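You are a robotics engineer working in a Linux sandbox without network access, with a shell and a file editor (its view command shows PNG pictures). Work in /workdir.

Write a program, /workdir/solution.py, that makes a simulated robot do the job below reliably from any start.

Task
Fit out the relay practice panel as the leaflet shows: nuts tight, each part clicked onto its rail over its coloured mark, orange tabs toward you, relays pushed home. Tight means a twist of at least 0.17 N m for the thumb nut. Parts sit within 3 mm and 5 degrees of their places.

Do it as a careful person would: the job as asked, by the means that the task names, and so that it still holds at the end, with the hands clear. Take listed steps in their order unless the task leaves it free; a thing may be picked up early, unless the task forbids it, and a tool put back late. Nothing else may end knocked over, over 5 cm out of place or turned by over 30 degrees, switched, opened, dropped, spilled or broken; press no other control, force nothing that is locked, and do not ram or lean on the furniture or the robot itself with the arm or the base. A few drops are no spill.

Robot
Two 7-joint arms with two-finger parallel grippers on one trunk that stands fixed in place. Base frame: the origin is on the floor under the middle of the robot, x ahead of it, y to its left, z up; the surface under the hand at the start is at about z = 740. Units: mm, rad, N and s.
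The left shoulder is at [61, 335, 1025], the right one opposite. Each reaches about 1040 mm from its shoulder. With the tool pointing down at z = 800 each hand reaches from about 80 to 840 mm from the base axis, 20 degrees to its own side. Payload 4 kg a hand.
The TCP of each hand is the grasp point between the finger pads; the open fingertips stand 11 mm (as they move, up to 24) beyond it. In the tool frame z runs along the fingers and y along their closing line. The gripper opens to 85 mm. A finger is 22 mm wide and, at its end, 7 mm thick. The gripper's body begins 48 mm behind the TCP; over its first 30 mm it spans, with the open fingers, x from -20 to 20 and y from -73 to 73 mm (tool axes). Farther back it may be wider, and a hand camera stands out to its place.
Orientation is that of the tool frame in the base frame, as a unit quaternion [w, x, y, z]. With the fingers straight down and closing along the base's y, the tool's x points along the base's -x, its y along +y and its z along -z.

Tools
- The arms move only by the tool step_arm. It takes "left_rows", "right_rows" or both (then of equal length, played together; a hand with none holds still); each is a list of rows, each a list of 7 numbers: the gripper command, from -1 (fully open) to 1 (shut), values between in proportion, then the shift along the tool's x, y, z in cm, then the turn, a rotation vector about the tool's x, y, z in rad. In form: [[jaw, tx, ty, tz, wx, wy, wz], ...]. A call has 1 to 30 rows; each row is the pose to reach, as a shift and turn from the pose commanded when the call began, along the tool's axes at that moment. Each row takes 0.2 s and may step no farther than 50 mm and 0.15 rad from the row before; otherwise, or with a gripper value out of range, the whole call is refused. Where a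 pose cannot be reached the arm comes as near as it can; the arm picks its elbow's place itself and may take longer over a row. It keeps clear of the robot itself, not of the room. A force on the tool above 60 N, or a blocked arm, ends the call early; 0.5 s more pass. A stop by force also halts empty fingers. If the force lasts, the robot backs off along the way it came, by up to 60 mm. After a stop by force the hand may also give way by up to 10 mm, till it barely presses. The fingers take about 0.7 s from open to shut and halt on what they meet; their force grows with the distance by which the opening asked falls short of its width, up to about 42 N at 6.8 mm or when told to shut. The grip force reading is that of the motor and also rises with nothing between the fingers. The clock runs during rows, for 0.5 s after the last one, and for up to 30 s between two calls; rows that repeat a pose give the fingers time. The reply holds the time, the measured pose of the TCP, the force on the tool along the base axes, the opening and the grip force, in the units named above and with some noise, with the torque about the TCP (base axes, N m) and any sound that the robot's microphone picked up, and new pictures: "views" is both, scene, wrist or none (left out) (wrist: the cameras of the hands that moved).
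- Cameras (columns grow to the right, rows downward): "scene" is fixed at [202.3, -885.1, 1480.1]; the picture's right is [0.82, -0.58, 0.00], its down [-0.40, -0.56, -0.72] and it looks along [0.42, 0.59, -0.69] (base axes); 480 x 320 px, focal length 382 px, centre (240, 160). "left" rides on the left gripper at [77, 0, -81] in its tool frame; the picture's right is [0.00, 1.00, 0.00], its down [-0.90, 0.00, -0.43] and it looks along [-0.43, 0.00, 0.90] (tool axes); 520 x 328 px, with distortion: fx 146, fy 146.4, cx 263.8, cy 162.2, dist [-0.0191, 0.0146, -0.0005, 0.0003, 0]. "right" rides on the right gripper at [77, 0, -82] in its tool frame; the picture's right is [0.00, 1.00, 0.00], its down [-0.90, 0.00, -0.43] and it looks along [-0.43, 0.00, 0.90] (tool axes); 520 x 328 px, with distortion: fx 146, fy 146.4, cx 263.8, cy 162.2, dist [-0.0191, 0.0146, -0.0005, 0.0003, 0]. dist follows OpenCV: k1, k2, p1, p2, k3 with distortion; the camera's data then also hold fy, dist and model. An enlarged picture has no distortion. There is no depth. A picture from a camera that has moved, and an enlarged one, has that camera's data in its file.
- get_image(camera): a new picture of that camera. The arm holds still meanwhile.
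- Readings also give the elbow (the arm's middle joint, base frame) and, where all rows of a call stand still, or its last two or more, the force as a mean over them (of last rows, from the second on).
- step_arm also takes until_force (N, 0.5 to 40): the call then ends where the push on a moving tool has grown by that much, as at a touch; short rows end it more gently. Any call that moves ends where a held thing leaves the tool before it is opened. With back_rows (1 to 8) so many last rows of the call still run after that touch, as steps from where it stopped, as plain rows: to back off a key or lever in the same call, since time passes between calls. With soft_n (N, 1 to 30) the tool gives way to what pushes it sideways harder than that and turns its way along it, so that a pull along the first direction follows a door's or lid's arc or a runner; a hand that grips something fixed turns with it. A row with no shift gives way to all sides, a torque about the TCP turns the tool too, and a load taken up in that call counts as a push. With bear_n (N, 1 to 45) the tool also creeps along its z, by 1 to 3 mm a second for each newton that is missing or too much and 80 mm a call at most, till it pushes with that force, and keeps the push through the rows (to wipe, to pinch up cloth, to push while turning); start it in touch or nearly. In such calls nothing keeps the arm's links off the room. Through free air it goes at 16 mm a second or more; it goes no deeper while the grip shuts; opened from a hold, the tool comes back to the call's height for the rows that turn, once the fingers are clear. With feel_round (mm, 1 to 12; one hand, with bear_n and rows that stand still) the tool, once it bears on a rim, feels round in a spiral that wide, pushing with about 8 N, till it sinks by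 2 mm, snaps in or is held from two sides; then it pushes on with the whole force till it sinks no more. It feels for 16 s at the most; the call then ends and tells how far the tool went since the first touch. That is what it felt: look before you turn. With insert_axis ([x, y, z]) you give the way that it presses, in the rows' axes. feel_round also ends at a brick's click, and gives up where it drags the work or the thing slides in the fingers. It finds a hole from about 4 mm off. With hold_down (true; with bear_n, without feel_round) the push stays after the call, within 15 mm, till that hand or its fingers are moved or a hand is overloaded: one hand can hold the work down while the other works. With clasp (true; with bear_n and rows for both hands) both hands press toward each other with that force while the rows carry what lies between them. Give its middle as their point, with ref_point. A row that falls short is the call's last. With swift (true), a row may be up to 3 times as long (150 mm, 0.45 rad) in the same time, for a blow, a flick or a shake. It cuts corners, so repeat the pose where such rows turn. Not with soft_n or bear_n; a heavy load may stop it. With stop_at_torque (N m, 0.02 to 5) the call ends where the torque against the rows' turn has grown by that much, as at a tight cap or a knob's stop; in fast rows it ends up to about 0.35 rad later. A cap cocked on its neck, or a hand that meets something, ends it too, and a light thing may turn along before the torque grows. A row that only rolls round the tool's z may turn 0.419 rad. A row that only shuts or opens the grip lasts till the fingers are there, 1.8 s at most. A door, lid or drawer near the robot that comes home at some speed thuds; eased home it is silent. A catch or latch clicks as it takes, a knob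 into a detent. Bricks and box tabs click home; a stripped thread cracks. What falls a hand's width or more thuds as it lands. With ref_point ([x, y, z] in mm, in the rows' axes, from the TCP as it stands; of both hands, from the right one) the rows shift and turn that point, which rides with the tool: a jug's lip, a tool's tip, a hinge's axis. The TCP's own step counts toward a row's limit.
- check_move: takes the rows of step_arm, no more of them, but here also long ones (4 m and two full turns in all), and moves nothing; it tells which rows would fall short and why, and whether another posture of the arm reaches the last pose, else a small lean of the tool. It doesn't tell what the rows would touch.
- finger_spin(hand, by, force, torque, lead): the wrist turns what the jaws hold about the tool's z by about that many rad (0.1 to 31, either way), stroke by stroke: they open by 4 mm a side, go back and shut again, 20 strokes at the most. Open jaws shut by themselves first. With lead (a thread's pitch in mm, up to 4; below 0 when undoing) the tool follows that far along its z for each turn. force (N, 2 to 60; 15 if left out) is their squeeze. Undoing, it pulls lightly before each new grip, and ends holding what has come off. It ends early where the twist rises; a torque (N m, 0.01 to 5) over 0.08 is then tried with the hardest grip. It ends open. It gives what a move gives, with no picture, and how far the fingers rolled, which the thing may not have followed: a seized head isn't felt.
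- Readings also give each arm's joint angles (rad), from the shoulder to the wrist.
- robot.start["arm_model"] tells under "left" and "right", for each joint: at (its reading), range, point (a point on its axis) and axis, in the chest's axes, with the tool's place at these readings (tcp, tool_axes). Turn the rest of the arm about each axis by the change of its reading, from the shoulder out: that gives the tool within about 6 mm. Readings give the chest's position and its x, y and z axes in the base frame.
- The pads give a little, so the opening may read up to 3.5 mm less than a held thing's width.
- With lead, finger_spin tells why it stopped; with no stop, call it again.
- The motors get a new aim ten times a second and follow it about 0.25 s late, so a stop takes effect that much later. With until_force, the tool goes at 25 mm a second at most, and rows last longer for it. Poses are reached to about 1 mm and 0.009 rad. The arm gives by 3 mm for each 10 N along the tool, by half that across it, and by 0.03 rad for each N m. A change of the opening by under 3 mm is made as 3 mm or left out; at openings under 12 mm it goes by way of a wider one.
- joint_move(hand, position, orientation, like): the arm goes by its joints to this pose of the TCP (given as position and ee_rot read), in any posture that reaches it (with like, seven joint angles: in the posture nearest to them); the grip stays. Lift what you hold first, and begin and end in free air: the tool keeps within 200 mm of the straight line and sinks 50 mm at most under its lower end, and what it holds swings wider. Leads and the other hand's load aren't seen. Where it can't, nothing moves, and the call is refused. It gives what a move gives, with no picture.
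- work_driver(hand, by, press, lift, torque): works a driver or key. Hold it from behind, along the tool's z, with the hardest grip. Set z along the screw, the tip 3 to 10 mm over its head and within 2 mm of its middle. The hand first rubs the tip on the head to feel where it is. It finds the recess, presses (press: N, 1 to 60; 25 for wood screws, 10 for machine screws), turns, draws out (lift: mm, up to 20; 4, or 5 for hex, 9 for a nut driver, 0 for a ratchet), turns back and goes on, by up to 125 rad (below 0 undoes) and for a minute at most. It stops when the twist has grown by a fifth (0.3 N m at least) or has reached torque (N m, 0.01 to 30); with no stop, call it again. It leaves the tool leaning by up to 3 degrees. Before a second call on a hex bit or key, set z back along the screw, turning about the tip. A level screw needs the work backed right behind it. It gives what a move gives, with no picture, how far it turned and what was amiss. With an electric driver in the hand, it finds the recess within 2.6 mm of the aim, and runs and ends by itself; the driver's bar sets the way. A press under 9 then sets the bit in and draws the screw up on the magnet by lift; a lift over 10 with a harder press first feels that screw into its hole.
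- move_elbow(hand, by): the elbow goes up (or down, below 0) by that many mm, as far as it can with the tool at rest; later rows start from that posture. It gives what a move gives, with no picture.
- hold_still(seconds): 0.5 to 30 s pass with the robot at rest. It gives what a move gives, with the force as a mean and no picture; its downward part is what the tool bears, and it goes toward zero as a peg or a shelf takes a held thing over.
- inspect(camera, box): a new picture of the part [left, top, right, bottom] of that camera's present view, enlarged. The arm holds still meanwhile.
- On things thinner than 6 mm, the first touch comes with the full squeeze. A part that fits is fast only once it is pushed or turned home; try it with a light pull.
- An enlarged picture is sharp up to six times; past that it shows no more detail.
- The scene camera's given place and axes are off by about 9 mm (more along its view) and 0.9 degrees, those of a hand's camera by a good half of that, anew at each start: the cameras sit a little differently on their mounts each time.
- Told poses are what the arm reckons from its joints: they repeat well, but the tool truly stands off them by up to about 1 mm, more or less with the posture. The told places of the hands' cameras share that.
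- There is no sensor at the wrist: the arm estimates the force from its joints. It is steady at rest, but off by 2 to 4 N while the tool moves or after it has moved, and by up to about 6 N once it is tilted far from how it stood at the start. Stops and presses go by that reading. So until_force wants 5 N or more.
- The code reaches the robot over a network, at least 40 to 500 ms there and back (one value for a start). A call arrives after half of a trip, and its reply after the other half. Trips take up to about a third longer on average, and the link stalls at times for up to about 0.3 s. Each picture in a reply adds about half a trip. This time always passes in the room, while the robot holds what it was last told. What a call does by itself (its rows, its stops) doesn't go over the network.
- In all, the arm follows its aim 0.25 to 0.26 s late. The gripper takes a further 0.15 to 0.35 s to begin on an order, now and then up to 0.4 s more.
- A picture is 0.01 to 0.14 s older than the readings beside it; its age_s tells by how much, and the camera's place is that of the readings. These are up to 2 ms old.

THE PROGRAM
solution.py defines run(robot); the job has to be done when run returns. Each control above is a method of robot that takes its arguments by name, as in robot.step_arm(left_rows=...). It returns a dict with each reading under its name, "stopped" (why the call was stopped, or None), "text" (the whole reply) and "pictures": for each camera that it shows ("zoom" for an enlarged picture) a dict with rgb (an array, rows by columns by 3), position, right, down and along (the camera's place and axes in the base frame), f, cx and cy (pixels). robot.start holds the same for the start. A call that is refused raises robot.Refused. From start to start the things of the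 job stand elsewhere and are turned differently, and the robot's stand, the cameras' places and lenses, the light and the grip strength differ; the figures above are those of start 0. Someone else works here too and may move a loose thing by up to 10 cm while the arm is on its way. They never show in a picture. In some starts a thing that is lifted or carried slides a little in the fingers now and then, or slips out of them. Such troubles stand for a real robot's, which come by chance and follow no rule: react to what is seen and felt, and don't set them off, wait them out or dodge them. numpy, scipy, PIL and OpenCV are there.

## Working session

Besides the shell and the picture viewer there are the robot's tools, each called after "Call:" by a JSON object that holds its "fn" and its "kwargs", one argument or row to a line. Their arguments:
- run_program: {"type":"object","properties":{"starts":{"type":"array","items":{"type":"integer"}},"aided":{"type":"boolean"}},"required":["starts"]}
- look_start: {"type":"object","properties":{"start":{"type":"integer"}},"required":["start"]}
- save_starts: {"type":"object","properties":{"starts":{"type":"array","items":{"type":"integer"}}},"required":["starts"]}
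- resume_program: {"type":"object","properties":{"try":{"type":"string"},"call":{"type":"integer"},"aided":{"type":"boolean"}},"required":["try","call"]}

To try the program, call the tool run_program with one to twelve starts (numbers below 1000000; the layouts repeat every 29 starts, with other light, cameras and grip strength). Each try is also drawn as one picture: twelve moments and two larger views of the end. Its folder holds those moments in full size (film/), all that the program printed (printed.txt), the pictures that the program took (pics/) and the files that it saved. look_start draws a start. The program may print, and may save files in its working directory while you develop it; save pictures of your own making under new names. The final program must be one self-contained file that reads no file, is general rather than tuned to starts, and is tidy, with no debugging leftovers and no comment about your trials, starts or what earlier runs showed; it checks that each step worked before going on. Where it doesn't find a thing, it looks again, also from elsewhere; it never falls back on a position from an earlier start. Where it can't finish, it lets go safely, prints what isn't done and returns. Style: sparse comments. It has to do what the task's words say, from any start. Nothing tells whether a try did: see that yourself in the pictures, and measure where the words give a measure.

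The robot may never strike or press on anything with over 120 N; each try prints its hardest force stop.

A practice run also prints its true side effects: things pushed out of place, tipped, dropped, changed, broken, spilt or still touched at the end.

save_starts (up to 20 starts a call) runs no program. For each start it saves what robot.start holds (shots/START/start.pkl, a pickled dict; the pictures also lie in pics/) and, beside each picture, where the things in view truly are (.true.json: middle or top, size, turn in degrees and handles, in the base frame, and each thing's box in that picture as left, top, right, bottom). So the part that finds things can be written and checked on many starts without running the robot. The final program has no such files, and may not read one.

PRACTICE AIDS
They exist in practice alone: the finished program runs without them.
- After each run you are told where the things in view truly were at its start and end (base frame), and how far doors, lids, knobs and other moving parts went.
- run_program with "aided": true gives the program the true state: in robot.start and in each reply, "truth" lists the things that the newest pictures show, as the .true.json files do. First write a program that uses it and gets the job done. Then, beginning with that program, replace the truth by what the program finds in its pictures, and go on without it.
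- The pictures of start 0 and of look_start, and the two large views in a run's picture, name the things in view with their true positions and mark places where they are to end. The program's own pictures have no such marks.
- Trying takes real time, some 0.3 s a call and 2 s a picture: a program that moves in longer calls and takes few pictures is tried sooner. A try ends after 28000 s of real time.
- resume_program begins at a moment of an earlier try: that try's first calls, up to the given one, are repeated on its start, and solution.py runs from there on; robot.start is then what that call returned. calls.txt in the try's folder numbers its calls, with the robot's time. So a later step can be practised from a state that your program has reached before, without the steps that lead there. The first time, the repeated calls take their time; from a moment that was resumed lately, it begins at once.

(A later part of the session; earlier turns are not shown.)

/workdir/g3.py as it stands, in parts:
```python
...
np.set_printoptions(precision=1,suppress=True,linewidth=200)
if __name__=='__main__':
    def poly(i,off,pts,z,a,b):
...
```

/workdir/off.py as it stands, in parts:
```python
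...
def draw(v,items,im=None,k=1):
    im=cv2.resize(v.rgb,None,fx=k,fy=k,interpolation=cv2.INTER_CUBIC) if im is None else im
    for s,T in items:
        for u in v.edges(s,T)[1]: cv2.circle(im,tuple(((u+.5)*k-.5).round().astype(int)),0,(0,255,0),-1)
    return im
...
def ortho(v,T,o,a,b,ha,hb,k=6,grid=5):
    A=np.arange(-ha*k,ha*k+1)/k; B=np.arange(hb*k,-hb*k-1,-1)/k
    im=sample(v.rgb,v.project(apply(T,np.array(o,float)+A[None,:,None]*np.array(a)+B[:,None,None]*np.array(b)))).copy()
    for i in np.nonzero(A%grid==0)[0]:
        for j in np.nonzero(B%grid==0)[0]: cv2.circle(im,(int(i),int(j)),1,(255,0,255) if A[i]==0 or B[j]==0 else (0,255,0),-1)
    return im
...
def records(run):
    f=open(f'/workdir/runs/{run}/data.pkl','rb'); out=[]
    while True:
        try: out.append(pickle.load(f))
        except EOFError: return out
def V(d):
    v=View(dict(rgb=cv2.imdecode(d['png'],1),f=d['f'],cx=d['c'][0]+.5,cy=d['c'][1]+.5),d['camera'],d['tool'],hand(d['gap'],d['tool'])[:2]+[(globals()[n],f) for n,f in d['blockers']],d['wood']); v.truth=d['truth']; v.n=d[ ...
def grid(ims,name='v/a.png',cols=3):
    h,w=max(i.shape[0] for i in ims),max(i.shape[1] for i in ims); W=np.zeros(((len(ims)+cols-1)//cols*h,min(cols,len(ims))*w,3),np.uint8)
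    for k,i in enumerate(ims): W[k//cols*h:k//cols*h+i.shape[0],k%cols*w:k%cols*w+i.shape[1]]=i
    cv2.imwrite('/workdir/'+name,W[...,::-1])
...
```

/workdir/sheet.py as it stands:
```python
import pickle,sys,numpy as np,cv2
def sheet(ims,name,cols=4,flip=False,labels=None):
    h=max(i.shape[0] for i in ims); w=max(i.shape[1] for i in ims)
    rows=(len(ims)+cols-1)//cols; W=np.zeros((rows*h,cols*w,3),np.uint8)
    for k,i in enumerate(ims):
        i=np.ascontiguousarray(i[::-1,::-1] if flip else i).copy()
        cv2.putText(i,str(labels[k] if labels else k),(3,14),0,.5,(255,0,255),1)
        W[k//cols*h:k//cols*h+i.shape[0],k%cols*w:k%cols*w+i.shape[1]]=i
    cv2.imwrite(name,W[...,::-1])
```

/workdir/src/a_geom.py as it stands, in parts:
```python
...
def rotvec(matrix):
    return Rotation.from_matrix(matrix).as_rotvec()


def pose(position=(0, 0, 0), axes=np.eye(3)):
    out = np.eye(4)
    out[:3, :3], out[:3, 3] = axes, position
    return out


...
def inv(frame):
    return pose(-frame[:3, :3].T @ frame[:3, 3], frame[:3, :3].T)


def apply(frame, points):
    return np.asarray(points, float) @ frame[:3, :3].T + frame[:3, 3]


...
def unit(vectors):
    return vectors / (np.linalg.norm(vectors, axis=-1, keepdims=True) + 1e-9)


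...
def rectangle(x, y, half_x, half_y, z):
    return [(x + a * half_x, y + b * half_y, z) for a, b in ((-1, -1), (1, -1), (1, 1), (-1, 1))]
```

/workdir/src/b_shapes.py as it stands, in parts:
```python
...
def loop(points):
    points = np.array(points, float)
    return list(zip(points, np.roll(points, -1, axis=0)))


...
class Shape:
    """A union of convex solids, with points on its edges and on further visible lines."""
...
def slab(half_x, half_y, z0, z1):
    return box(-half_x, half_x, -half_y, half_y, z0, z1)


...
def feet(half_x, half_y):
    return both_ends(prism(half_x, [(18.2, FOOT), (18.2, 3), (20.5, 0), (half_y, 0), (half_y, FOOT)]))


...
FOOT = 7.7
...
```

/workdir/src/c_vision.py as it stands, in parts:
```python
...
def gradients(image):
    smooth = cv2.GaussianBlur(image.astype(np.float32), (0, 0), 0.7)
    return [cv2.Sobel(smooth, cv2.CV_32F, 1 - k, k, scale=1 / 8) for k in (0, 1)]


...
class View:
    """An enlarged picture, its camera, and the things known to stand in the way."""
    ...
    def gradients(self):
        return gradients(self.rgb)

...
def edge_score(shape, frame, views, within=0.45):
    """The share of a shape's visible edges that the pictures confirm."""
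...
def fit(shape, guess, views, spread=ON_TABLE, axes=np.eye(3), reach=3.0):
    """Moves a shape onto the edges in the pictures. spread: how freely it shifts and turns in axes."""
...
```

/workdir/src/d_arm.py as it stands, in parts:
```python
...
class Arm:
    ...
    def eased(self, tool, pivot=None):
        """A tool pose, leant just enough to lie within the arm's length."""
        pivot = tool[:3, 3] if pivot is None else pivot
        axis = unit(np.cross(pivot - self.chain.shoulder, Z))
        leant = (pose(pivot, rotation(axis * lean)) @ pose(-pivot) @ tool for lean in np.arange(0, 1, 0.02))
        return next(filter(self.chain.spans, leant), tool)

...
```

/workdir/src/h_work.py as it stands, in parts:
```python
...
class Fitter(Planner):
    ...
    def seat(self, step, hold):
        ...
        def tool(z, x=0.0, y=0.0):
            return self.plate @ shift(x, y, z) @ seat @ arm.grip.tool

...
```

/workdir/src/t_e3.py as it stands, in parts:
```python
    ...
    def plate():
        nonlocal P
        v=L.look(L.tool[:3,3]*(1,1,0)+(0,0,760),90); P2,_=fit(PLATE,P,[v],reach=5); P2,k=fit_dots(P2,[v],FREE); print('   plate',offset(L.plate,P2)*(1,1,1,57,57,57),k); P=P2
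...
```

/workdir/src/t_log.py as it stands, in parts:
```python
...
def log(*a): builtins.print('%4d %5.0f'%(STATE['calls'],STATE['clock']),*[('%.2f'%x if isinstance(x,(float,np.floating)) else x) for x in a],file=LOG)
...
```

```bash
cd /workdir && for s in 0 4 7 9; do echo "#### $s"; grep -E "TROUBLE|push False|GUISE|Error|stroke|  plate" runs/020_start$s/log.txt | cut -c1-200 | head -24; done
```

```text
#### 0
 319  1257   plate [ 0.4  1.   0.  -0.   0.   0.3] 0.55
 332  1280   plate [-0.7 -0.2  0.8  0.   0.  -0. ] 0.74
 374  1352   plate [ 0.5  0.5 -0.8  0.   0.1  0. ] 0.60
 415  1423   plate [-0.6 -0.7  1.1 -0.1 -0.  -0.1] 0.77
 481  1532   push False 4.9:8 4.6:14 3.3:18 3.3:22 2.5:28 2.4:35 0.2:37 -3.3:37 -5.4:40 -11.8:36 -11.9:41 -17.6:37 -18.0:45 -18.1:48 -17.9:2 side [-2.3  4.4] [  1.2  -1.2 -17.9  -0.2  -0.8  -0.1]
 483  1535   plate None 0.19
 483  1535 TROUBLE the plate is not where it was @ e_as_main _run_code <module> run work fit_part advance seat find_plate
 488  1542   plate None 0.06
 488  1542 TROUBLE the plate is not where it was @ e_as_main _run_code <module> run work fit_part advance seat find_plate
 492  1547   plate None 0.10
 492  1547 TROUBLE the plate is not where it was @ e_as_main _run_code <module> run work fit_part advance seat find_plate
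 496  1552   plate None 0.08
 496  1552 TROUBLE the plate is not where it was @ e_as_main _run_code <module> run work fit_part advance seat find_plate
 500  1557   plate None 0.10
 500  1557 TROUBLE the plate is not where it was @ e_as_main _run_code <module> run work fit_part advance seat find_plate
 504  1562   plate None 0.09
 504  1562 TROUBLE the plate is not where it was @ e_as_main _run_code <module> run work fit_part advance seat find_plate
 508  1568   plate None 0.09
 508  1568 TROUBLE the plate is not where it was @ e_as_main _run_code <module> run work fit_part advance seat find_plate
 516  1588 TROUBLE the hands met each other @ _module_as_main _run_code <module> run work fit_part advance hand_over
 522  1603   plate None 0.02
 522  1603 TROUBLE the plate is not where it was @ e_as_main _run_code <module> run work fit_part advance seat find_plate
 526  1607   plate None 0.02
 526  1607 TROUBLE the plate is not where it was @ e_as_main _run_code <module> run work fit_part advance seat find_plate
#### 4
 474  1443 TROUBLE step_arm was refused: row 30 steps farther than a row can; nothing moved @ ode <module> run work fit_part advance hand_over travel move play call
 843  2001   GUISE CHANGED [  2.7 -10.8  -2.1  -2.9]
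#### 7
 405  1346   plate [ 0.3  1.3 -0.2  0.1 -0.   0. ] 0.74
 451  1431   plate [-0.6 -1.   0.3 -0.1  0.  -0. ] 0.72
 454  1435 TROUBLE something is in the way over the plate @ _run_module_as_main _run_code <module> run work fit_part advance seat
 779  1985 TROUBLE step_arm was refused: row 6 steps farther than a row can; nothing moved @  run work fit_part advance hand_over travel park travel move play call
 784  1991 TROUBLE step_arm was refused: row 4 steps farther than a row can; nothing moved @  run work fit_part advance hand_over travel park travel move play call
 787  1995 TROUBLE step_arm was refused: row 4 steps farther than a row can; nothing moved @  run work fit_part advance hand_over travel park travel move play call
 790  1998 TROUBLE step_arm was refused: row 4 steps farther than a row can; nothing moved @  run work fit_part advance hand_over travel park travel move play call
 793  2001 TROUBLE step_arm was refused: row 4 steps farther than a row can; nothing moved @  run work fit_part advance hand_over travel park travel move play call
 796  2004 TROUBLE step_arm was refused: row 4 steps farther than a row can; nothing moved @  run work fit_part advance hand_over travel park travel move play call
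 799  2007 TROUBLE step_arm was refused: row 4 steps farther than a row can; nothing moved @  run work fit_part advance hand_over travel park travel move play call
 802  2010 TROUBLE step_arm was refused: row 4 steps farther than a row can; nothing moved @  run work fit_part advance hand_over travel park travel move play call
 805  2014 TROUBLE step_arm was refused: row 4 steps farther than a row can; nothing moved @  run work fit_part advance hand_over travel park travel move play call
 808  2017 TROUBLE step_arm was refused: row 4 steps farther than a row can; nothing moved @  run work fit_part advance hand_over travel park travel move play call
 811  2020 TROUBLE step_arm was refused: row 4 steps farther than a row can; nothing moved @  run work fit_part advance hand_over travel park travel move play call
 814  2023 TROUBLE step_arm was refused: row 4 steps farther than a row can; nothing moved @  run work fit_part advance hand_over travel park travel move play call
 817  2027 TROUBLE step_arm was refused: row 4 steps farther than a row can; nothing moved @  run work fit_part advance hand_over travel park travel move play call
 820  2030 TROUBLE step_arm was refused: row 4 steps farther than a row can; nothing moved @  run work fit_part advance hand_over travel park travel move play call
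 823  2033 TROUBLE step_arm was refused: row 4 steps farther than a row can; nothing moved @  run work fit_part advance hand_over travel park travel move play call
 826  2036 TROUBLE step_arm was refused: row 4 steps farther than a row can; nothing moved @  run work fit_part advance hand_over travel park travel move play call
 829  2040 TROUBLE step_arm was refused: row 4 steps farther than a row can; nothing moved @  run work fit_part advance hand_over travel park travel move play call
 832  2043 TROUBLE step_arm was refused: row 4 steps farther than a row can; nothing moved @  run work fit_part advance hand_over travel park travel move play call
 835  2046 TROUBLE step_arm was refused: row 4 steps farther than a row can; nothing moved @  run work fit_part advance hand_over travel park travel move play call
 838  2050 TROUBLE step_arm was refused: row 4 steps farther than a row can; nothing moved @  run work fit_part advance hand_over travel park travel move play call
 841  2053 TROUBLE step_arm was refused: row 4 steps farther than a row can; nothing moved @  run work fit_part advance hand_over travel park travel move play call
#### 9
 301  1184   plate [-0.3 -1.  -0.1 -0.1 -0.  -0.5] 0.73
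 382  1303 TROUBLE the right arm stopped: stopped in row 5 (right hand): the held thing left the tool; the commanded pose is now the measured one @ ain _run_code <module> run work fit_part advance han
 421  1373 TROUBLE the part has shifted in the fingers @ _run_module_as_main _run_code <module> run work fit_part advance seat
 741  1914   plate None 0.35
 741  1914 TROUBLE the plate is not where it was @ e_as_main _run_code <module> run work fit_part advance seat find_plate
 745  1918   plate None 0.32
 745  1918 TROUBLE the plate is not where it was @ e_as_main _run_code <module> run work fit_part advance seat find_plate
 749  1922   plate None 0.30
 749  1922 TROUBLE the plate is not where it was @ e_as_main _run_code <module> run work fit_part advance seat find_plate
 902  2150 stroke left [-106.   47.] 23 23 [430.9  63.6] -90.00
 904  2157   plate None 0.38
 904  2157 TROUBLE the plate is not where it was @ s_main _run_code <module> run work turn_to_face slide_plate find_plate
 911  2168 stroke left [-106.   47.] 23 23 [431.5  63.1] -90.00
 913  2178   plate None 0.23
 913  2178 TROUBLE the plate is not where it was @ s_main _run_code <module> run work turn_to_face slide_plate find_plate
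 920  2190 stroke left [-106.   47.] 23 23 [431.3  63.2] -90.00
 922  2200   plate None 0.22
 922  2200 TROUBLE the plate is not where it was @ s_main _run_code <module> run work turn_to_face slide_plate find_plate
 929  2211 stroke left [-106.   47.] 23 23 [431.4  63.1] -90.00
 931  2221   plate None 0.26
 931  2221 TROUBLE the plate is not where it was @ s_main _run_code <module> run work turn_to_face slide_plate find_plate
 938  2233 stroke left [-106.   47.] 23 23 [431.4  63.2] -90.00
 940  2243   plate None 0.22
 940  2243 TROUBLE the plate is not where it was @ s_main _run_code <module> run work turn_to_face slide_plate find_plate
```

```bash
cd /workdir && echo "## 0"; awk '$1>=425 && $1<=483' runs/020_start0/log.txt | cut -c1-220; echo "## 7";  awk '$1>=425 && $1<=475' runs/020_start7/log.txt | cut -c1-200; grep -E "spin" runs/020_start7/log.txt | cut -c1-120; echo "## 9"; awk '$1>=365 && $1<=440' runs/020_start9/log.txt | cut -c1-200; tail -12 runs/020_start9/log.txt | cut -c1-160
```

```text
## 0
 427  1438      > step_arm None ['heard: snap']
 428  1440   push True -0.1:9 -0.1:15 -0.2:22 -1.6:27 -1.5:3 side [-4.   6.6] [ 0.3  0.1 -1.5  0.2  0.2 -0. ]
 432  1443   SEATED [ 0.2 -0.1  0.   0.   0.  -0.5] 0.71
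 432  1443 ===== grey block real 1443 cpu 136
 432  1443 pick grey block [ 471.3 -297.2  746. ] right y[0 1 0] z[1. 0. 0.] w50 cost 4.36 room 30.00
 440  1464   take [-0.3  1.   0.3  0.2 -0.2  0.2] gap 49.90 F [-0.4  0.9 -0.9]
 442  1466   held 1 [-1. -0.  0. -0.  0.  0.] 0.76
 442  1466 hand_over [ 502.2 -248.3  840. ] y[0 1 0] z[ 0.  0. -1.] w50 4.36
 446  1475   held 2 [ 0.7  0.1 -0.9  0.   0.4  0. ] 0.65
 450  1483   take [-0.  -0.2  0.2  0.1  0.2  0.3] gap 49.90 F [0.5 0.1 1.2]
 454  1486   held 2 [ 0.2 -0.4 -0.1 -0.   0.  -0. ] 0.71
 454  1486 seat left y[0 1 0] z[-0. -0. -1.] w50 1.30 room 2.76
 459  1501   held 1 [-0.6 -0.4  0.   0.  -0.  -0. ] 0.28
 463  1506   held 1 [-0.2  0.  -0.  -0.   0.  -0. ] 0.25
 466  1510   touch [-0.2 -0.1  5.1  0.4 -0.   0.3] F [-0.4  0.8  2.8]
 481  1532      > step_arm None ['heard: snap']
 481  1532   push False 4.9:8 4.6:14 3.3:18 3.3:22 2.5:28 2.4:35 0.2:37 -3.3:37 -5.4:40 -11.8:36 -11.9:41 -17.6:37 -18.0:45 -18.1:48 -17.9:2 side [-2.3  4.4] [  1.2  -1.2 -17.9  -0.2  -0.8  -0.1]
 483  1535   plate None 0.19
 483  1535 TROUBLE the plate is not where it was @ e_as_main _run_code <module> run work fit_part advance seat find_plate
## 7
 429  1378   take [ 0.4 -0.6  0.5  0.1 -0.1  0.1] gap 49.90 F [-0.3 -1.8  1.1]
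 431  1380   held 1 [-1.7  0.1 -0.   0.  -0.  -0. ] 0.77
 431  1380 hand_over [448.2  16.2 840. ] y[ 0 -1  0] z[ 0.  0. -1.] w50 4.36
 435  1392   held 2 [-1.6  0.6  1.6  0.  -0.8 -0. ] 0.45
 435  1392 hand_over [448.2  18.1 839.9] y[ 0 -1  0] z[ 0.  0. -1.] w50 4.36
 440  1407   held 2 [ 0.7  0.2 -0.2  0.   1.6 -0. ] 0.50
 444  1414   take [ 0.5 -0.1 -1.   0.1 -0.1 -0.1] gap 49.90 F [ 3.8 -4.3  0.5]
 448  1417   held 2 [ 0.2  0.5  0.5 -0.   0.9  0. ] 0.49
 448  1417 seat right y[ 0 -1  0] z[-0.  0. -1.] w50 1.17 room 3.08
 451  1431   plate [-0.6 -1.   0.3 -0.1  0.  -0. ] 0.72
 452  1431   held 1 [ 1.4 -0.4  0.  -0.  -0.   0. ] 0.42
 454  1435   touch [ 1.8  0.  43.4 -0.   0.2 -0.3] F [-0.1 -1.7 -2. ]
 454  1435 TROUBLE something is in the way over the plate @ _run_module_as_main _run_code <module> run work fit_part advance seat
 457  1438 seat right y[ 0 -1  0] z[-0.  0. -1.] w50 1.71 room 1.73
 460  1440   held 1 [ 0.1 -0.1  0.  -0.   0.   0. ] 0.33
 464  1445   held 1 [-1.1  0.2  0.   0.  -0.   0. ] 0.35
 467  1449   touch [ 0.9 -0.2  3.3 -0.  -0.1  0.1] F [ 0.7  2.1 -2.3]
 472  1455      > step_arm None ['heard: snap']
 473  1457   push True 3.2:3 3.1:8 3.0:14 2.9:20 1.9:23 1.9:-3 side [-2.7  0.9] [ 1.5 -0.5  1.9 -0.2 -0.4  0.1]
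 218   422   spin 17.98 6 [0.3 0.1 6.2] 35.50 [-0.7 -1.5  0.9]
 219   494   spin 15.88 6 [ 0.  -0.2  4.7] 35.50 [ 0.7 -2.8 -0.9]
 220   520      > finger_spin the grip shut on nothing []
 220   520   spin 0.72 1 [ 0.3  0.9 11.7] 0.00 [ 0.3 -2.4  0. ]
 244   626   spin 16.23 6 [-0.5 -1.   4. ] 35.50 [-0.9 -1.8  0.3]
 245   698   spin 15.71 6 [-1.2 -1.5  3.3] 35.50 [-1.7 -1.5 -0.8]
 246   739      > finger_spin the twist at the wrist rose to the torque asked for []
 246   739   spin 5.85 4 [-0.1 -1.4  2.9] 36.40 [-0.9 -1.8 -1.6]
 277   846   spin 16.58 6 [0.  1.  4.6] 35.20 [-1.  -2.1 -1.2]
 278   917   spin 15.71 6 [0.1 1.3 3.9] 34.40 [ 1.2 -2.3 -1. ]
 279   964      > finger_spin the twist at the wrist rose to the torque asked for []
 279   964   spin 5.39 5 [-0.2  1.1  3.3] 34.40 [ 0.8  0.5 -0.8]
 304  1073   spin 17.82 7 [ 0.2 -0.1  4.8] 34.40 [-0.1 -0.9 -1.1]
 305  1145   spin 15.71 6 [ 0.2 -0.3  4. ] 34.40 [-1.3 -1.3  0.6]
 306  1183      > finger_spin the twist at the wrist rose to the torque asked for []
 306  1183   spin 4.50 4 [1.  0.6 4.3] 34.40 [-0.8 -1.5 -1.2]
## 9
 367  1282      > step_arm None ['heard: snap']
 368  1283   push True 2.4:8 2.3:16 2.2:23 1.1:29 1.2:0 side [-4.7 -6.1] [0.1 0.7 1.2 0.2 0.1 0. ]
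 372  1286   SEATED [-0.2 -0.   0.  -0.   0.  -0. ] 0.81
 372  1286 ===== red block real 1278 cpu 131
 372  1286 pick red block [ 590.9 -214.2  746. ] right y[0 1 0] z[1. 0. 0.] w50 cost 3.00 room 30.00
 379  1299   take [-0.3 -0.5 -0.4 -0.   0.3  0.1] gap 49.90 F [ 0.6 -0.5  0.4]
 381  1301   held 1 [-0.7  0.2 -0.   0.  -0.  -0. ] 0.66
 381  1301 hand_over [486.2 -88.2 840. ] y[0 1 0] z[ 0.  0. -1.] w50 3.00
 382  1303      > step_arm stopped in row 5 (right hand): the held thing left the tool; the commanded pose is now the measured one ['heard: thud']
 382  1303 TROUBLE the right arm stopped: stopped in row 5 (right hand): the held thing left the tool; the commanded pose is now the measured one @ ain _run_code <module> run work fit_part advance han
 394  1317 identify [ 540. -162.] 1 -> red block 0.64 [ 539.4 -156.3  746. ] [0.] 0.5s
 394  1317 stock: missing []
 394  1317 pick red block [ 539.4 -156.3  746. ] right y[0 1 0] z[1. 0. 0.] w50 cost 4.17 room 3.08
 401  1329   take [-0.3 -0.2  0.4  0.1 -0.3 -0.2] gap 49.90 F [ 0.  -0.2 -0.3]
 403  1331   held 1 [-0.6  0.1 -0.   0.  -0.  -0. ] 0.67
 403  1331 hand_over [486.2 -88.3 915.1] y[ 0 -1  0] z[ 0.  0. -1.] w50 3.00
 407  1345   held 2 [ 0.9  0.5 -1.3 -0.  -0.2 -0. ] 0.66
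 411  1352   take [-0.2 -0.5 -0.5 -0.3  0.1 -0.1] gap 49.90 F [1.8 1.4 0.9]
 415  1355   held 2 [ 0.2  0.2  0.2  0.  -0.  -0. ] 0.66
 415  1355 seat left y[ 0 -1  0] z[ 0. -0. -1.] w50 0.00 room 14.35
 421  1373   held 1 [ 4.  -0.2  0.  -0.  -0.  -0. ] 0.61
 421  1373 TROUBLE the part has shifted in the fingers @ _run_module_as_main _run_code <module> run work fit_part advance seat
 423  1376 seat left y[ 0 -1  0] z[ 0. -0. -1.] w50 0.00 room 14.47
 426  1377   held 1 [ 0.  -0.2  0.   0.  -0.   0. ] 0.63
 430  1382   held 1 [ 0.   0.1  0.  -0.  -0.   0. ] 0.58
 433  1386   touch [ 0.4  0.3  2.9  0.2  0.2 -0.3] F [0.2 1.4 1. ]
 436  1390      > step_arm None ['heard: snap']
 437  1391   push True 2.7:8 2.5:16 1.2:21 1.2:2 side [-4.9  4. ] [ 1.1  0.   1.2  0.1  0.9 -0.3]
    def _(f,b): log('===== turn'); snap(b); return f(b)
                                                   ~^^^
  File "solution.py", line 1780, in turn_to_face
    self.slide_plate(lambda places, angle: np.full(places.shape[:2], 2e4 * abs(wrap(angle - FACING))),
    ~~~~~~~~~~~~~~~~^^^^^^^^^^^^^^^^^^^^^^^^^^^^^^^^^^^^^^^^^^^^^^^^^^^^^^^^^^^^^^^^^^^^^^^^^^^^^^^^^^
                     lambda: abs(wrap(heading(self.plate) - FACING)) < 0.08)
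                     ^^^^^^^^^^^^^^^^^^^^^^^^^^^^^^^^^^^^^^^^^^^^^^^^^^^^^^^
  File "solution.py", line 1767, in slide_plate
    raise Trouble("the plate would not move into place")
<run_path>.Trouble: the plate would not move into place

1001  2384 end real 2433 cpu 232 MB 262
```

```bash
cd /workdir && cat > h1.py <<'E'
from off import *
run=sys.argv[1]; ns=[int(a) for a in sys.argv[2:]]
ims=[]
for t,d in records(run):
    if t=='held':
        for dv in d['views']:
            if dv['n'] in ns:
                v=V(dv); ims.append(draw(v,[(globals()[d['shape']],d['frame'])]))
                cv2.putText(ims[-1],str(v.n),(5,20),0,.6,(255,0,0),2)
                if v.truth:
                    m=apply(d['frame'],globals()[d['shape']].middle)
                    for q in v.truth:
                        if np.linalg.norm(np.array(q['centre'])-m)<25: print(v.n,q['name'],v.tool[:3,:3].T@(np.array(q['centre'])-m),q.get('yaw'),q.get('tilt'),q['size'])
grid(ims)
E
export OMP_NUM_THREADS=1; python3 h1.py 020_start0 453 454 459 463; cp v/a.png v/b.png; python3 h1.py 020_start7 434 435 447 448 452 464
```

```text
453 grey terminal block [ 0.34  0.64 -0.6 ] -110.0 49 [12.0, 50.0, 46.0]
454 grey terminal block [-0.33 -0.28 -0.06] -110.0 49 [12.0, 50.0, 46.0]
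459 grey terminal block [-1.48  0.44  4.9 ] -168.0 4 [12.0, 50.0, 46.0]
463 grey terminal block [-1.24  0.54  4.71] -168.0 4 [12.0, 50.0, 46.0]
434 grey terminal block [ 3.22 -0.55 -1.42] 110.0 49 [12.0, 50.0, 46.0]
435 grey terminal block [-1.42  0.52  3.23] 110.0 49 [12.0, 50.0, 46.0]
447 grey terminal block [-1.98  0.31  2.02] 111.0 49 [12.0, 50.0, 46.0]
448 grey terminal block [ 1.99 -0.31 -2.01] 111.0 49 [12.0, 50.0, 46.0]
452 grey terminal block [-1.83 -0.55  2.14] -83.0 1 [12.0, 50.0, 46.0]
464 grey terminal block [-1.17 -1.28  2.59] -82.0 0 [12.0, 50.0, 46.0]
464 red terminal block [-14.13  -0.14  19.85] -82.0 0 [12.0, 50.0, 46.0]
```

View /workdir/v/b.png

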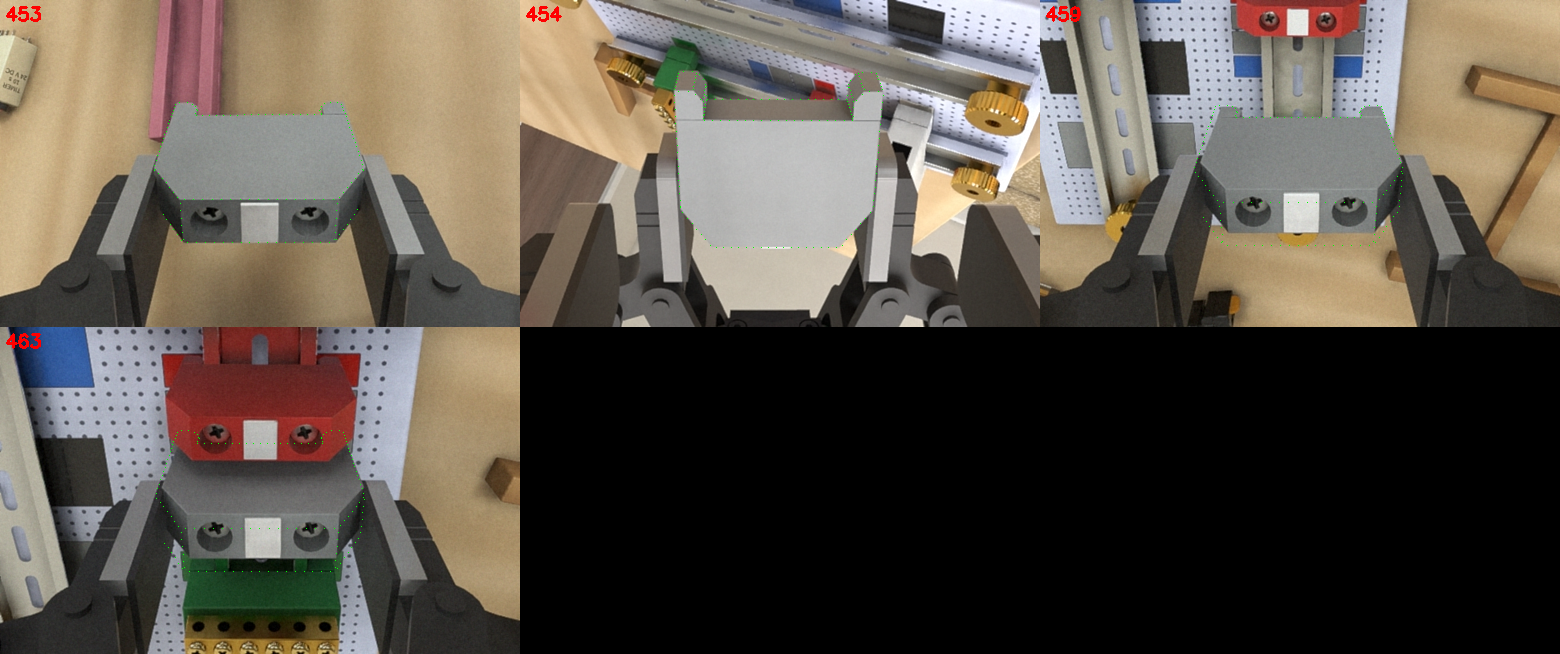

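View /workdir/v/a.png

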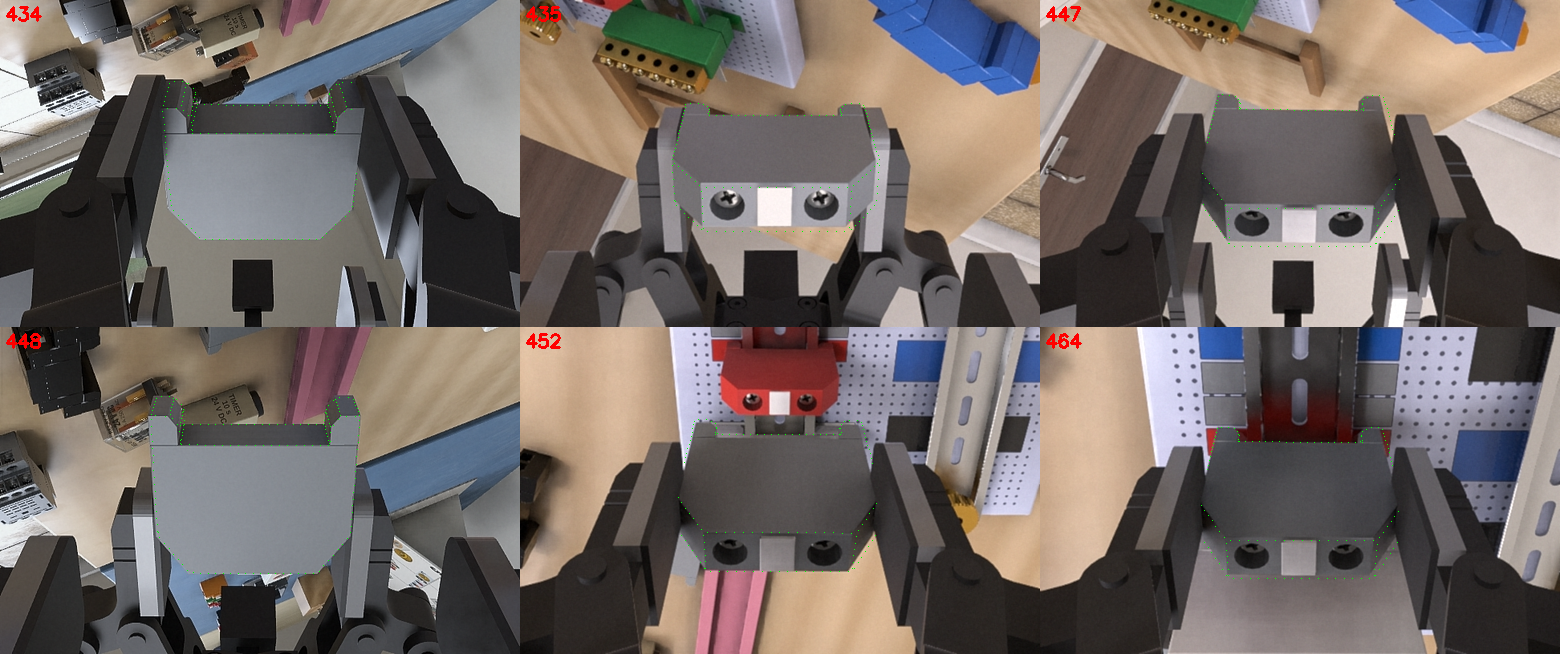

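```bash
cd /workdir
cat > h2.py <<'E'
from off import *
import re
rows=collections.defaultdict(list)
for s in (0,4,7,9):
    run=f'020_start{s}'; R=records(run); held=[d for t,d in R if t=='held']
    for l in open(f'runs/{run}/log.txt'):
        if 'push True' in l:
            n=int(l.split()[0]); w=np.array(l[l.rindex('[')+1:l.rindex(']')].split(),float)
            ds=[d for d in held if d['views'][0]['n']<n][-2:]
            out=[]
            for d in ds:
                v=V(d['views'][0]); sh=globals()[d['shape']]; ax=v.tool[:3,:3]
                f,sc=fit(sh,d['frame'],[v],(20,20,20,1e-4,.2,1e-4),ax,1.5)
                f,sc=fit(sh,f,[v],(20,20,20,1e-4,.2,1e-4),ax,.8)
                out.append('z %5.1f p %5.1f %.2f>%.2f'%(w[2]+(f-d['frame'])[2,3],57.3*(ax.T@rotvec(f[:3,:3]@d['frame'][:3,:3].T))[1],edge_score(sh,d['frame'],[v]),sc))
            g=inv(d['frame'])@v.tool
            rows[d['shape']].append('s%d %4d y%s  prior %5.1f | %s'%(s,n,g[:3,1].round().astype(int),w[2],' | '.join(out)))
for k,r in rows.items():
    print(k); print('\n'.join(r))
E
export OMP_NUM_THREADS=1; python3 h2.py
```

```text
BREAKER
s0  345 y[1 0 0]  prior  -0.7 | z  -0.1 p   0.2 0.56>0.65 | z  -0.1 p  -0.1 0.60>0.63
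s4  332 y[1 0 0]  prior   0.1 | z   1.1 p   0.4 0.62>0.62 | z   0.7 p   0.0 0.55>0.59
s7  334 y[1 0 0]  prior  -0.2 | z  -0.3 p   0.5 0.51>0.52 | z  -0.6 p  -1.4 0.55>0.62
s9  326 y[1 0 0]  prior  -0.4 | z   0.6 p  -0.4 0.61>0.67 | z   0.6 p  -0.2 0.59>0.67
EARTH_BAR
s0  387 y[1 0 0]  prior   0.7 | z  -2.5 p   0.7 0.63>0.72 | z  -1.4 p   0.5 0.65>0.72
s4  373 y[1 0 0]  prior   0.5 | z  -1.2 p  -0.2 0.79>0.78 | z  -1.3 p   0.0 0.74>0.78
s7  377 y[1 0 0]  prior   1.4 | z  -0.8 p   0.8 0.58>0.75 | z  -2.2 p   1.2 0.52>0.68
s9  368 y[1 0 0]  prior   1.2 | z  -0.6 p   1.4 0.53>0.66 | z  -2.2 p   0.9 0.49>0.73
BLOCK
s0  428 y[0 1 0]  prior  -1.5 | z  -0.8 p  -0.6 0.73>0.76 | z  -0.8 p  -0.3 0.69>0.74
s4  415 y[0 1 0]  prior   0.2 | z  -0.3 p  -0.5 0.57>0.73 | z  -0.2 p  -0.6 0.62>0.74
s4  457 y[0 1 0]  prior   0.6 | z   0.1 p   0.0 0.65>0.65 | z   0.3 p   0.1 0.67>0.67
s4  505 y[0 1 0]  prior  -0.3 | z  -0.4 p   0.0 0.78>0.78 | z  -0.2 p  -0.6 0.56>0.57
s4  546 y[0 1 0]  prior   0.5 | z  -0.1 p   0.1 0.71>0.72 | z   0.2 p  -0.4 0.49>0.52
s7  418 y[0 1 0]  prior  -0.4 | z  -0.2 p  -0.2 0.86>0.87 | z  -0.1 p  -0.2 0.80>0.80
s7  473 y[ 0 -1  0]  prior   1.9 | z  -0.6 p  -0.5 0.33>0.60 | z  -0.6 p  -0.4 0.35>0.63
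s7  516 y[0 1 0]  prior  -0.5 | z  -0.9 p   0.5 0.84>0.84 | z  -0.8 p   0.4 0.61>0.59
s7  559 y[0 1 0]  prior  -0.5 | z   0.3 p  -0.4 0.82>0.91 | z   0.3 p  -0.4 0.52>0.63
s9  437 y[ 0 -1  0]  prior   1.2 | z  -0.4 p   1.4 0.63>0.80 | z  -0.3 p   1.3 0.58>0.73
s9  479 y[ 0 -1  0]  prior  -0.9 | z  -0.3 p   0.5 0.54>0.67 | z  -0.2 p   0.1 0.56>0.64
s9  524 y[ 0 -1  0]  prior  -0.3 | z   0.1 p   0.2 0.75>0.76 | z   0.2 p   0.0 0.64>0.66
s9  565 y[ 0 -1  0]  prior   1.9 | z   0.4 p   0.4 0.54>0.75 | z   0.4 p   0.7 0.57>0.70
NARROW_BASE
s4  590 y[1 0 0]  prior   0.5 | z   0.5 p  -0.4 0.58>0.62 | z  -0.5 p  -0.8 0.56>0.56
s4  630 y[1 0 0]  prior   0.2 | z   0.3 p   0.1 0.71>0.70 | z   0.3 p   0.1 0.58>0.58
s7  603 y[1 0 0]  prior  -0.2 | z   0.3 p  -0.4 0.60>0.61 | z   0.3 p  -0.3 0.60>0.63
s7  648 y[1 0 0]  prior  -0.3 | z   0.1 p  -0.0 0.62>0.62 | z  -0.1 p  -0.2 0.64>0.65
s9  608 y[1 0 0]  prior   0.9 | z   0.7 p  -0.4 0.54>0.60 | z   0.8 p  -0.3 0.55>0.56
s9  652 y[1 0 0]  prior   0.4 | z   0.3 p  -0.3 0.60>0.60 | z   0.3 p  -0.4 0.64>0.63
WIDE_BASE
s4  660 y[1 0 0]  prior  -0.1 | z   0.4 p  -0.5 0.54>0.59 | z   0.3 p  -0.3 0.50>0.53
s4  688 y[1 0 0]  prior  -0.4 | z   0.4 p  -0.6 0.57>0.70 | z   0.6 p  -0.4 0.46>0.53
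s7  678 y[1 0 0]  prior   0.6 | z  -0.3 p  -0.3 0.42>0.51 | z  -0.2 p  -0.5 0.46>0.53
s7  710 y[1 0 0]  prior  -0.2 | z   0.4 p  -0.2 0.60>0.63 | z   0.2 p  -0.3 0.55>0.59
s9  680 y[1 0 0]  prior  -0.4 | z   0.2 p  -0.2 0.54>0.57 | z   0.3 p  -0.1 0.51>0.55
s9  710 y[-1  0  0]  prior  -0.2 | z   0.4 p  -0.5 0.64>0.71 | z   0.7 p  -0.3 0.57>0.66
CLEAR_RELAY
s4  739 y[0 1 0]  prior  -0.7 | z  -2.5 p   0.5 0.46>0.59 | z  -2.2 p   0.6 0.53>0.66
s4  784 y[0 1 0]  prior   0.8 | z   0.7 p   0.1 0.64>0.64 | z  -0.4 p   0.5 0.70>0.76
s7  755 y[0 1 0]  prior   0.4 | z  -3.4 p   1.2 0.63>0.75 | z  -3.2 p   1.1 0.59>0.80
s9  769 y[0 1 0]  prior   0.8 | z  -1.4 p   0.7 0.51>0.61 | z  -1.3 p  -0.3 0.50>0.60
s9  811 y[0 1 0]  prior   0.5 | z  -1.4 p   0.7 0.57>0.65 | z  -2.7 p   1.2 0.52>0.75
AMBER_RELAY
s4  830 y[0 1 0]  prior  -0.9 | z  -0.9 p  -0.1 0.82>0.82 | z  -0.7 p   0.3 0.79>0.79
s9  855 y[0 1 0]  prior   0.3 | z   0.3 p  -0.6 0.73>0.75 | z   0.8 p  -1.6 0.66>0.66
TIMER
s4  889 y[0 1 0]  prior   0.0 | z   0.1 p  -0.3 0.67>0.66 | z  -0.1 p  -0.1 0.66>0.65
s9  898 y[0 1 0]  prior   0.7 | z   1.0 p  -0.3 0.66>0.66 | z   0.9 p  -0.4 0.62>0.64
```

```bash
cd /workdir && cat > h3.py <<'E'
from off import *
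def gold(runs):
    "in-hand views with the pose that the snapped seat implies"
    out=[]
    for run in runs:
        R=records(run); held=[d for t,d in R if t=='held']; plates=[d for t,d in R if t=='plate' and d['frame'] is not None]
        for l in open(f'runs/{run}/log.txt'):
            if 'push True' in l:
                n=int(l.split()[0]); w=np.array(l[l.rindex('[')+1:l.rindex(']')].split(),float)
                for d in [d for d in held if d['views'][0]['n']<n][-2:]:
                    v=V(d['views'][0]); sh=globals()[d['shape']]; ax=v.tool[:3,:3]
                    ray=unit(apply(d['frame'],sh.middle)-v.camera[:3,3])
                    g=pose(-ray*w[2]/ray[2])@d['frame']
                    out.append((d['shape'],v,fit(sh,g,[v],(20,20,.003,1e-4,1e-4,1e-4),ax,1)[0]))
    return out
if __name__=='__main__':
    G=gold([f'020_start{s}' for s in (0,4,7,9)]); ims=[]
    for name in ('EARTH_BAR','CLEAR_RELAY'):
        for n,v,f in [g for g in G if g[0]==name][::2][:4]:
            ims.append(draw(v,[(globals()[n],f)],k=2)[60:600,320:720])
    grid(ims,cols=4)
E
export OMP_NUM_THREADS=1; python3 h3.py; cat g14.py | head -40
```

```text
exec(open('off.py').read())
cl=[load(d) for d in pickle.load(open('runs/017_start0/close.pkl','rb'))]
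PT={k:(T,[load(d) for d in ds]) for k,(T,ds) in pickle.load(open('runs/parts0.pkl','rb')).items()}
def tune(name,make,p,T,vs,steps=(1,.4,.2)):
    p=np.array(p,float)
    def ev(p,T):
        S=make(*p); T=shift(z=740-apply(T,S.corners)[:,2].min())@T; T,_=fit(S,T,vs,(20,20,.1,1e-4,1e-4,.5),reach=1.5); return edge_score(S,T,vs,.25)+edge_score(S,T,vs,.8),T
    best,T=ev(p,T); b0=best
    for st in steps:
        for i in range(len(p)):
            for s in (1,-1):
                while True:
                    q=p.copy(); q[i]+=s*st; sc,T2=ev(q,T)
                    if sc<=best+.001: break
                    best,p,T=sc,q,T2
    print(name,p,'%.2f -> %.2f'%(b0/2,best/2),T[:3,3],flush=True); return make(*p),T
SIDE=[turn(y=PI/2),turn(y=-PI/2)]
def find(S,rests,P,vs): return max([fit(S,T,vs) for r in rests for T in match(S,all_headings(S,r,P,740),vs[0],40)],key=lambda r:r[1])[0]
ims=[]
def do(name,make,p,T,vs,**k):
    S,T=tune(name,make,p,T,vs,**k); ims.append(draw(vs[-1],[(S,T)]))
do('timer',lambda a,b,h,r,k,y:Shape([slab(a,b,0,h),cylinder(r,h,h+k,y=y)],pitch=1.5),(10.75,14,46,8,4,-4),PT['r1'][0]@shift(z=46)@turn(x=PI),PT['r1'][1])
do('amber',lambda a,b,h:Shape([slab(a,b,0,h)],pitch=1.5),(10.75,14,36),*PT['r2'])
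mk=lambda a,b,h,k:Shape([slab(a,b,0,h)],loop(rectangle(0,0,a,b,k)),pitch=1.5)
do('clear',mk,(10.75,14,36,6),*PT['r3'])
do('clear2',mk,(10.75,14,36,6),find(CLEAR_RELAY,SIDE,(755,-169),cl[3:5]),cl[3:5])
do('block',lambda a,b,h1,c,h2,f:Shape(feet(a,b)+[prism(a,[(s*y,z) for s in (-1,1) for y,z in ((b,f),(b,h1),(c,h2))])]),(6,25,34,17,45.8,7.7),*PT['block'])
mk=lambda a,l1,h1,l2,h2,l3,h3,t,z0,z1,tw:Shape(feet(a,l1)+[slab(a,l1,FOOT,h1),slab(a,l2,h1,h2),slab(a,l3,h2,h3),box(-tw,tw,-t,-l1,z0,z1)])
do('nb',mk,(11.5,37,16.8,26.1,26.8,15,28.8,43,1.2,3.6,5),*PT['nb'],steps=(.4,.2))
do('wb',mk,(14.75,37,16.8,26.1,26.8,15,28.8,43,1.2,3.6,5),*PT['wb'],steps=(.4,.2))
do('earth',lambda a,l,h,b,m,k:Shape(feet(a,l)+[slab(a,l,FOOT,h),slab(b,m,h,k)]),(8,28,25.7,4.5,26,36),PT['e'][0],PT['e'][1][:2])
do('breaker',lambda a,l,h,m,k,t,y0,y1,z,ly,lx,lh,r,sy:Shape(feet(a,l)+[slab(a,l,FOOT,h),slab(a,m,h,k),box(-t,t,y0,y1,k,z)],loop(rectangle(0,ly,lx,lh,k))+loop(ring(r,h,y=sy,n=12))+loop(ring(r,h,y=-sy,n=12))),(8.75,40,50,22.5,67.7,5.5,-15,-7,76.5,15.5,7.5,3.5,4.1,31),*PT['b'],steps=(.6,.3))
mk=lambda l,w,h:Shape([slab(l,w,0,h)],pitch=4)
S=mk(112,17.5,12); do('channel',mk,(112,17.5,12),find(S,[np.eye(4)],(575,-400),[cl[6],cl[5],cl[7]]),cl[5:8],steps=(3,1,.5))
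mk=lambda x,t,l,h,w,k:Shape([box(x-t,x+t,-l,l,0,h),box(-x-t,-x+t,-l,l,0,h),slab(x-t,w,0,k)],pitch=4)
do('rest',mk,(62,6,62,16,6,6),shift(598.5,132.5,740)@turn(z=-.04),cl[8:11],steps=(4,2,1,.5))
sheet(ims[-3:],'v/a.png',3)
```

View /workdir/v/a.png

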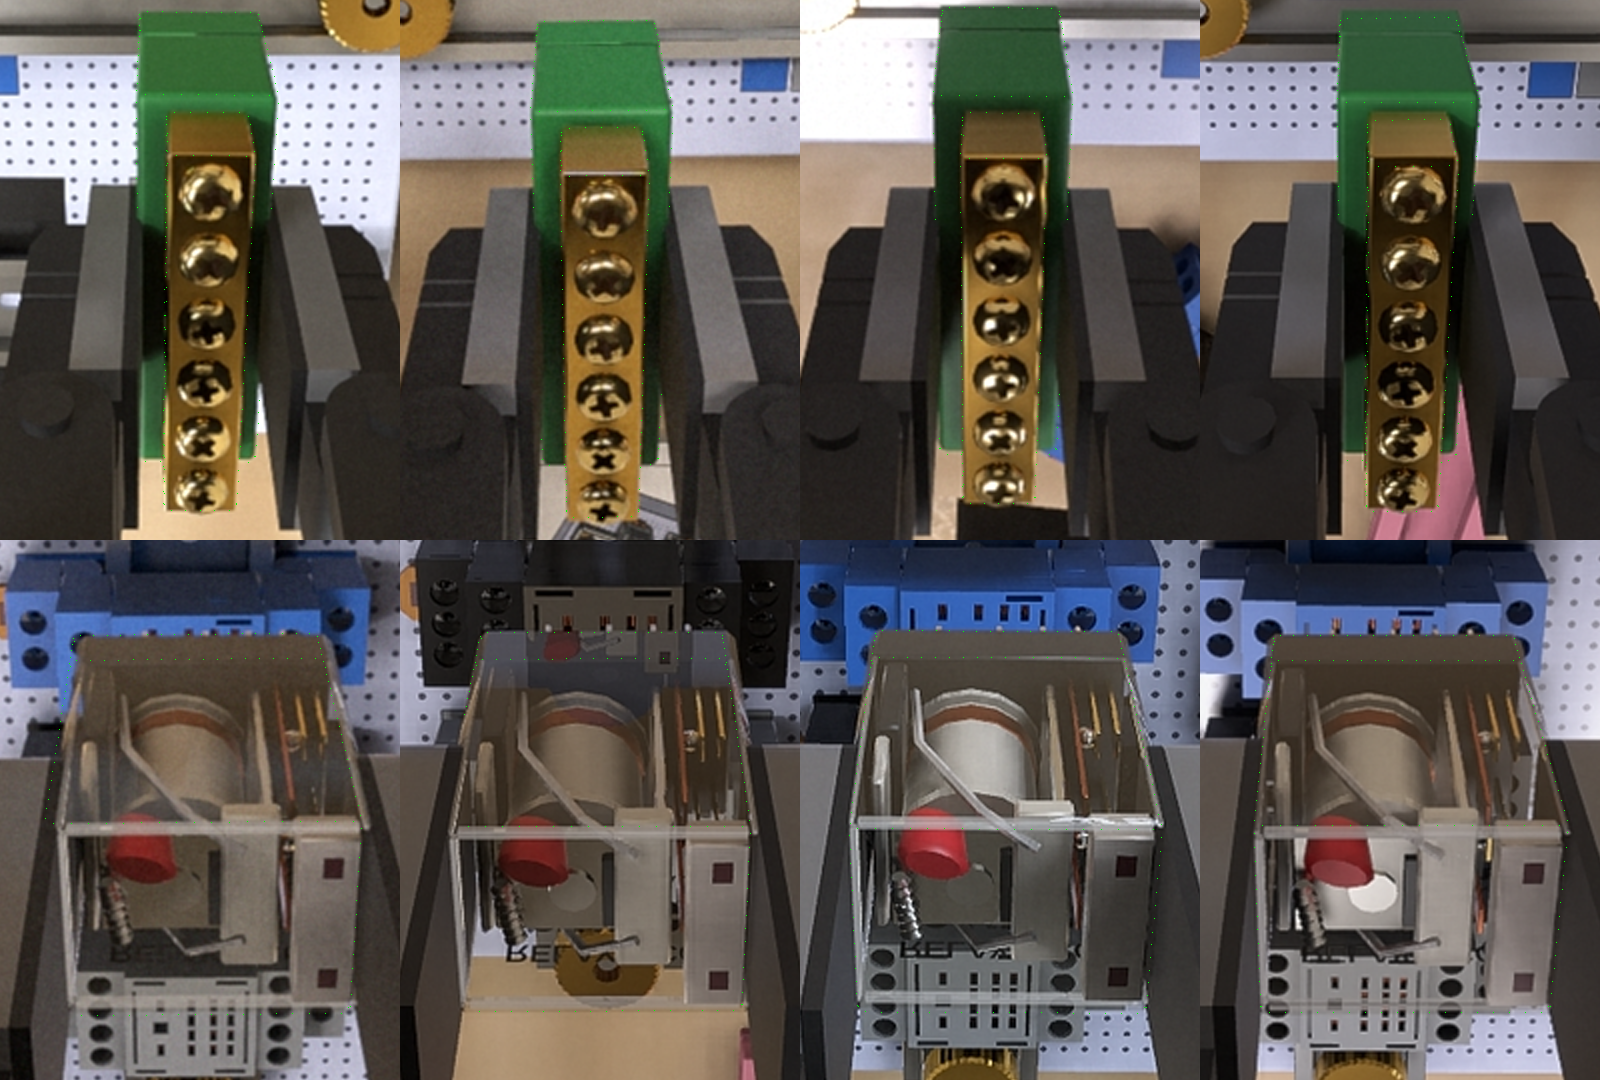

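```bash
cd /workdir && cat > h4.py <<'E'
from h3 import *
G=gold([f'020_start{s}' for s in (0,4,7,9)])
View.gradients=functools.lru_cache(100)(lambda s: gradients(s.rgb))
def bias(S,gs):
    o=[]
    for n,v,T in gs:
        ax=v.tool[:3,:3]
        for d in (-2,0,2):
            ray=unit(apply(T,S.middle)-v.camera[:3,3])
            f,sc=fit(S,pose(ray*d)@T,[v],(20,20,20,1e-4,.2,1e-4),ax,1.5); f,sc=fit(S,f,[v],(20,20,20,1e-4,.2,1e-4),ax,.8); o.append(((f-T)[2,3],sc))
    o=np.array(o).reshape(-1,3,2); b=o[np.arange(len(o)),o[...,1].argmax(1)]
    print('   bias',b[:,0].round(1),'score %.2f'%b[:,1].mean())
def tune(name,make,p,steps=(.4,.2,.1)):
    gs=[g for g in G if g[0]==name]; p=np.array(p,float)
    def ev(p):
        S=make(*p); o=0
        for n,v,T in gs:
            T,_=fit(S,T,[v],(20,20,.003,1e-4,.003,1e-4),v.tool[:3,:3],.8); o+=edge_score(S,T,[v],.25)
        return o/len(gs)
    best=b0=ev(p); bias(make(*p),gs)
    for st in steps:
        for i in range(len(p)):
            for s in (1,-1):
                while True:
                    q=p.copy(); q[i]+=s*st; sc=ev(q)
                    if sc<=best+.003: break
                    best,p=sc,q
    print(name,p,'%.2f -> %.2f'%(b0,best),flush=True); bias(make(*p),gs)
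if __name__=='__main__':
    tune('EARTH_BAR',lambda a,l,h,b,m,k:Shape(feet(a,l)+[slab(a,l,FOOT,h),slab(b,m,h,k)]),(8,27.9,25.7,4.6,25.7,35.7))
    tune('CLEAR_RELAY',lambda a,b,h,k:Shape([slab(a,b,0,h)],loop(rectangle(0,0,a,b,k)),pitch=1.5),(10.55,13.4,35.5,5.9))
    ims=[ortho(v,T,(0,0,z),Y,-X,16,14,12) for n,v,T in [g for g in G if g[0]=='CLEAR_RELAY'][::3] for z in (35.5,)]
    ims+=[ortho(v,T,(0,0,35.7),Y,-X,32,10,6) for n,v,T in [g for g in G if g[0]=='EARTH_BAR'][::2]]
    grid(ims,cols=4)
E
export OMP_NUM_THREADS=1; time python3 h4.py
```

```text
   bias [-2.5 -1.4 -1.3 -1.3 -0.8 -2.2 -2.  -2.2] score 0.74
EARTH_BAR [ 8.  27.3 25.3  4.5 25.9 35.3] 0.54 -> 0.59
   bias [-1.6 -0.5 -0.8 -0.7 -3.  -1.1  0.2 -0.1] score 0.73
   bias [-2.5 -2.2 -1.  -0.4 -3.4 -3.2 -1.4 -1.3 -1.4 -2.7] score 0.68
CLEAR_RELAY [10.05 13.2  35.5   6.5 ] 0.44 -> 0.56
   bias [-1.4  0.4  2.2  2.6 -0.1  0.1 -0.3  0.   2.1  0.2] score 0.68
real	0m12.229s
user	0m12.012s
sys	0m0.212s
```

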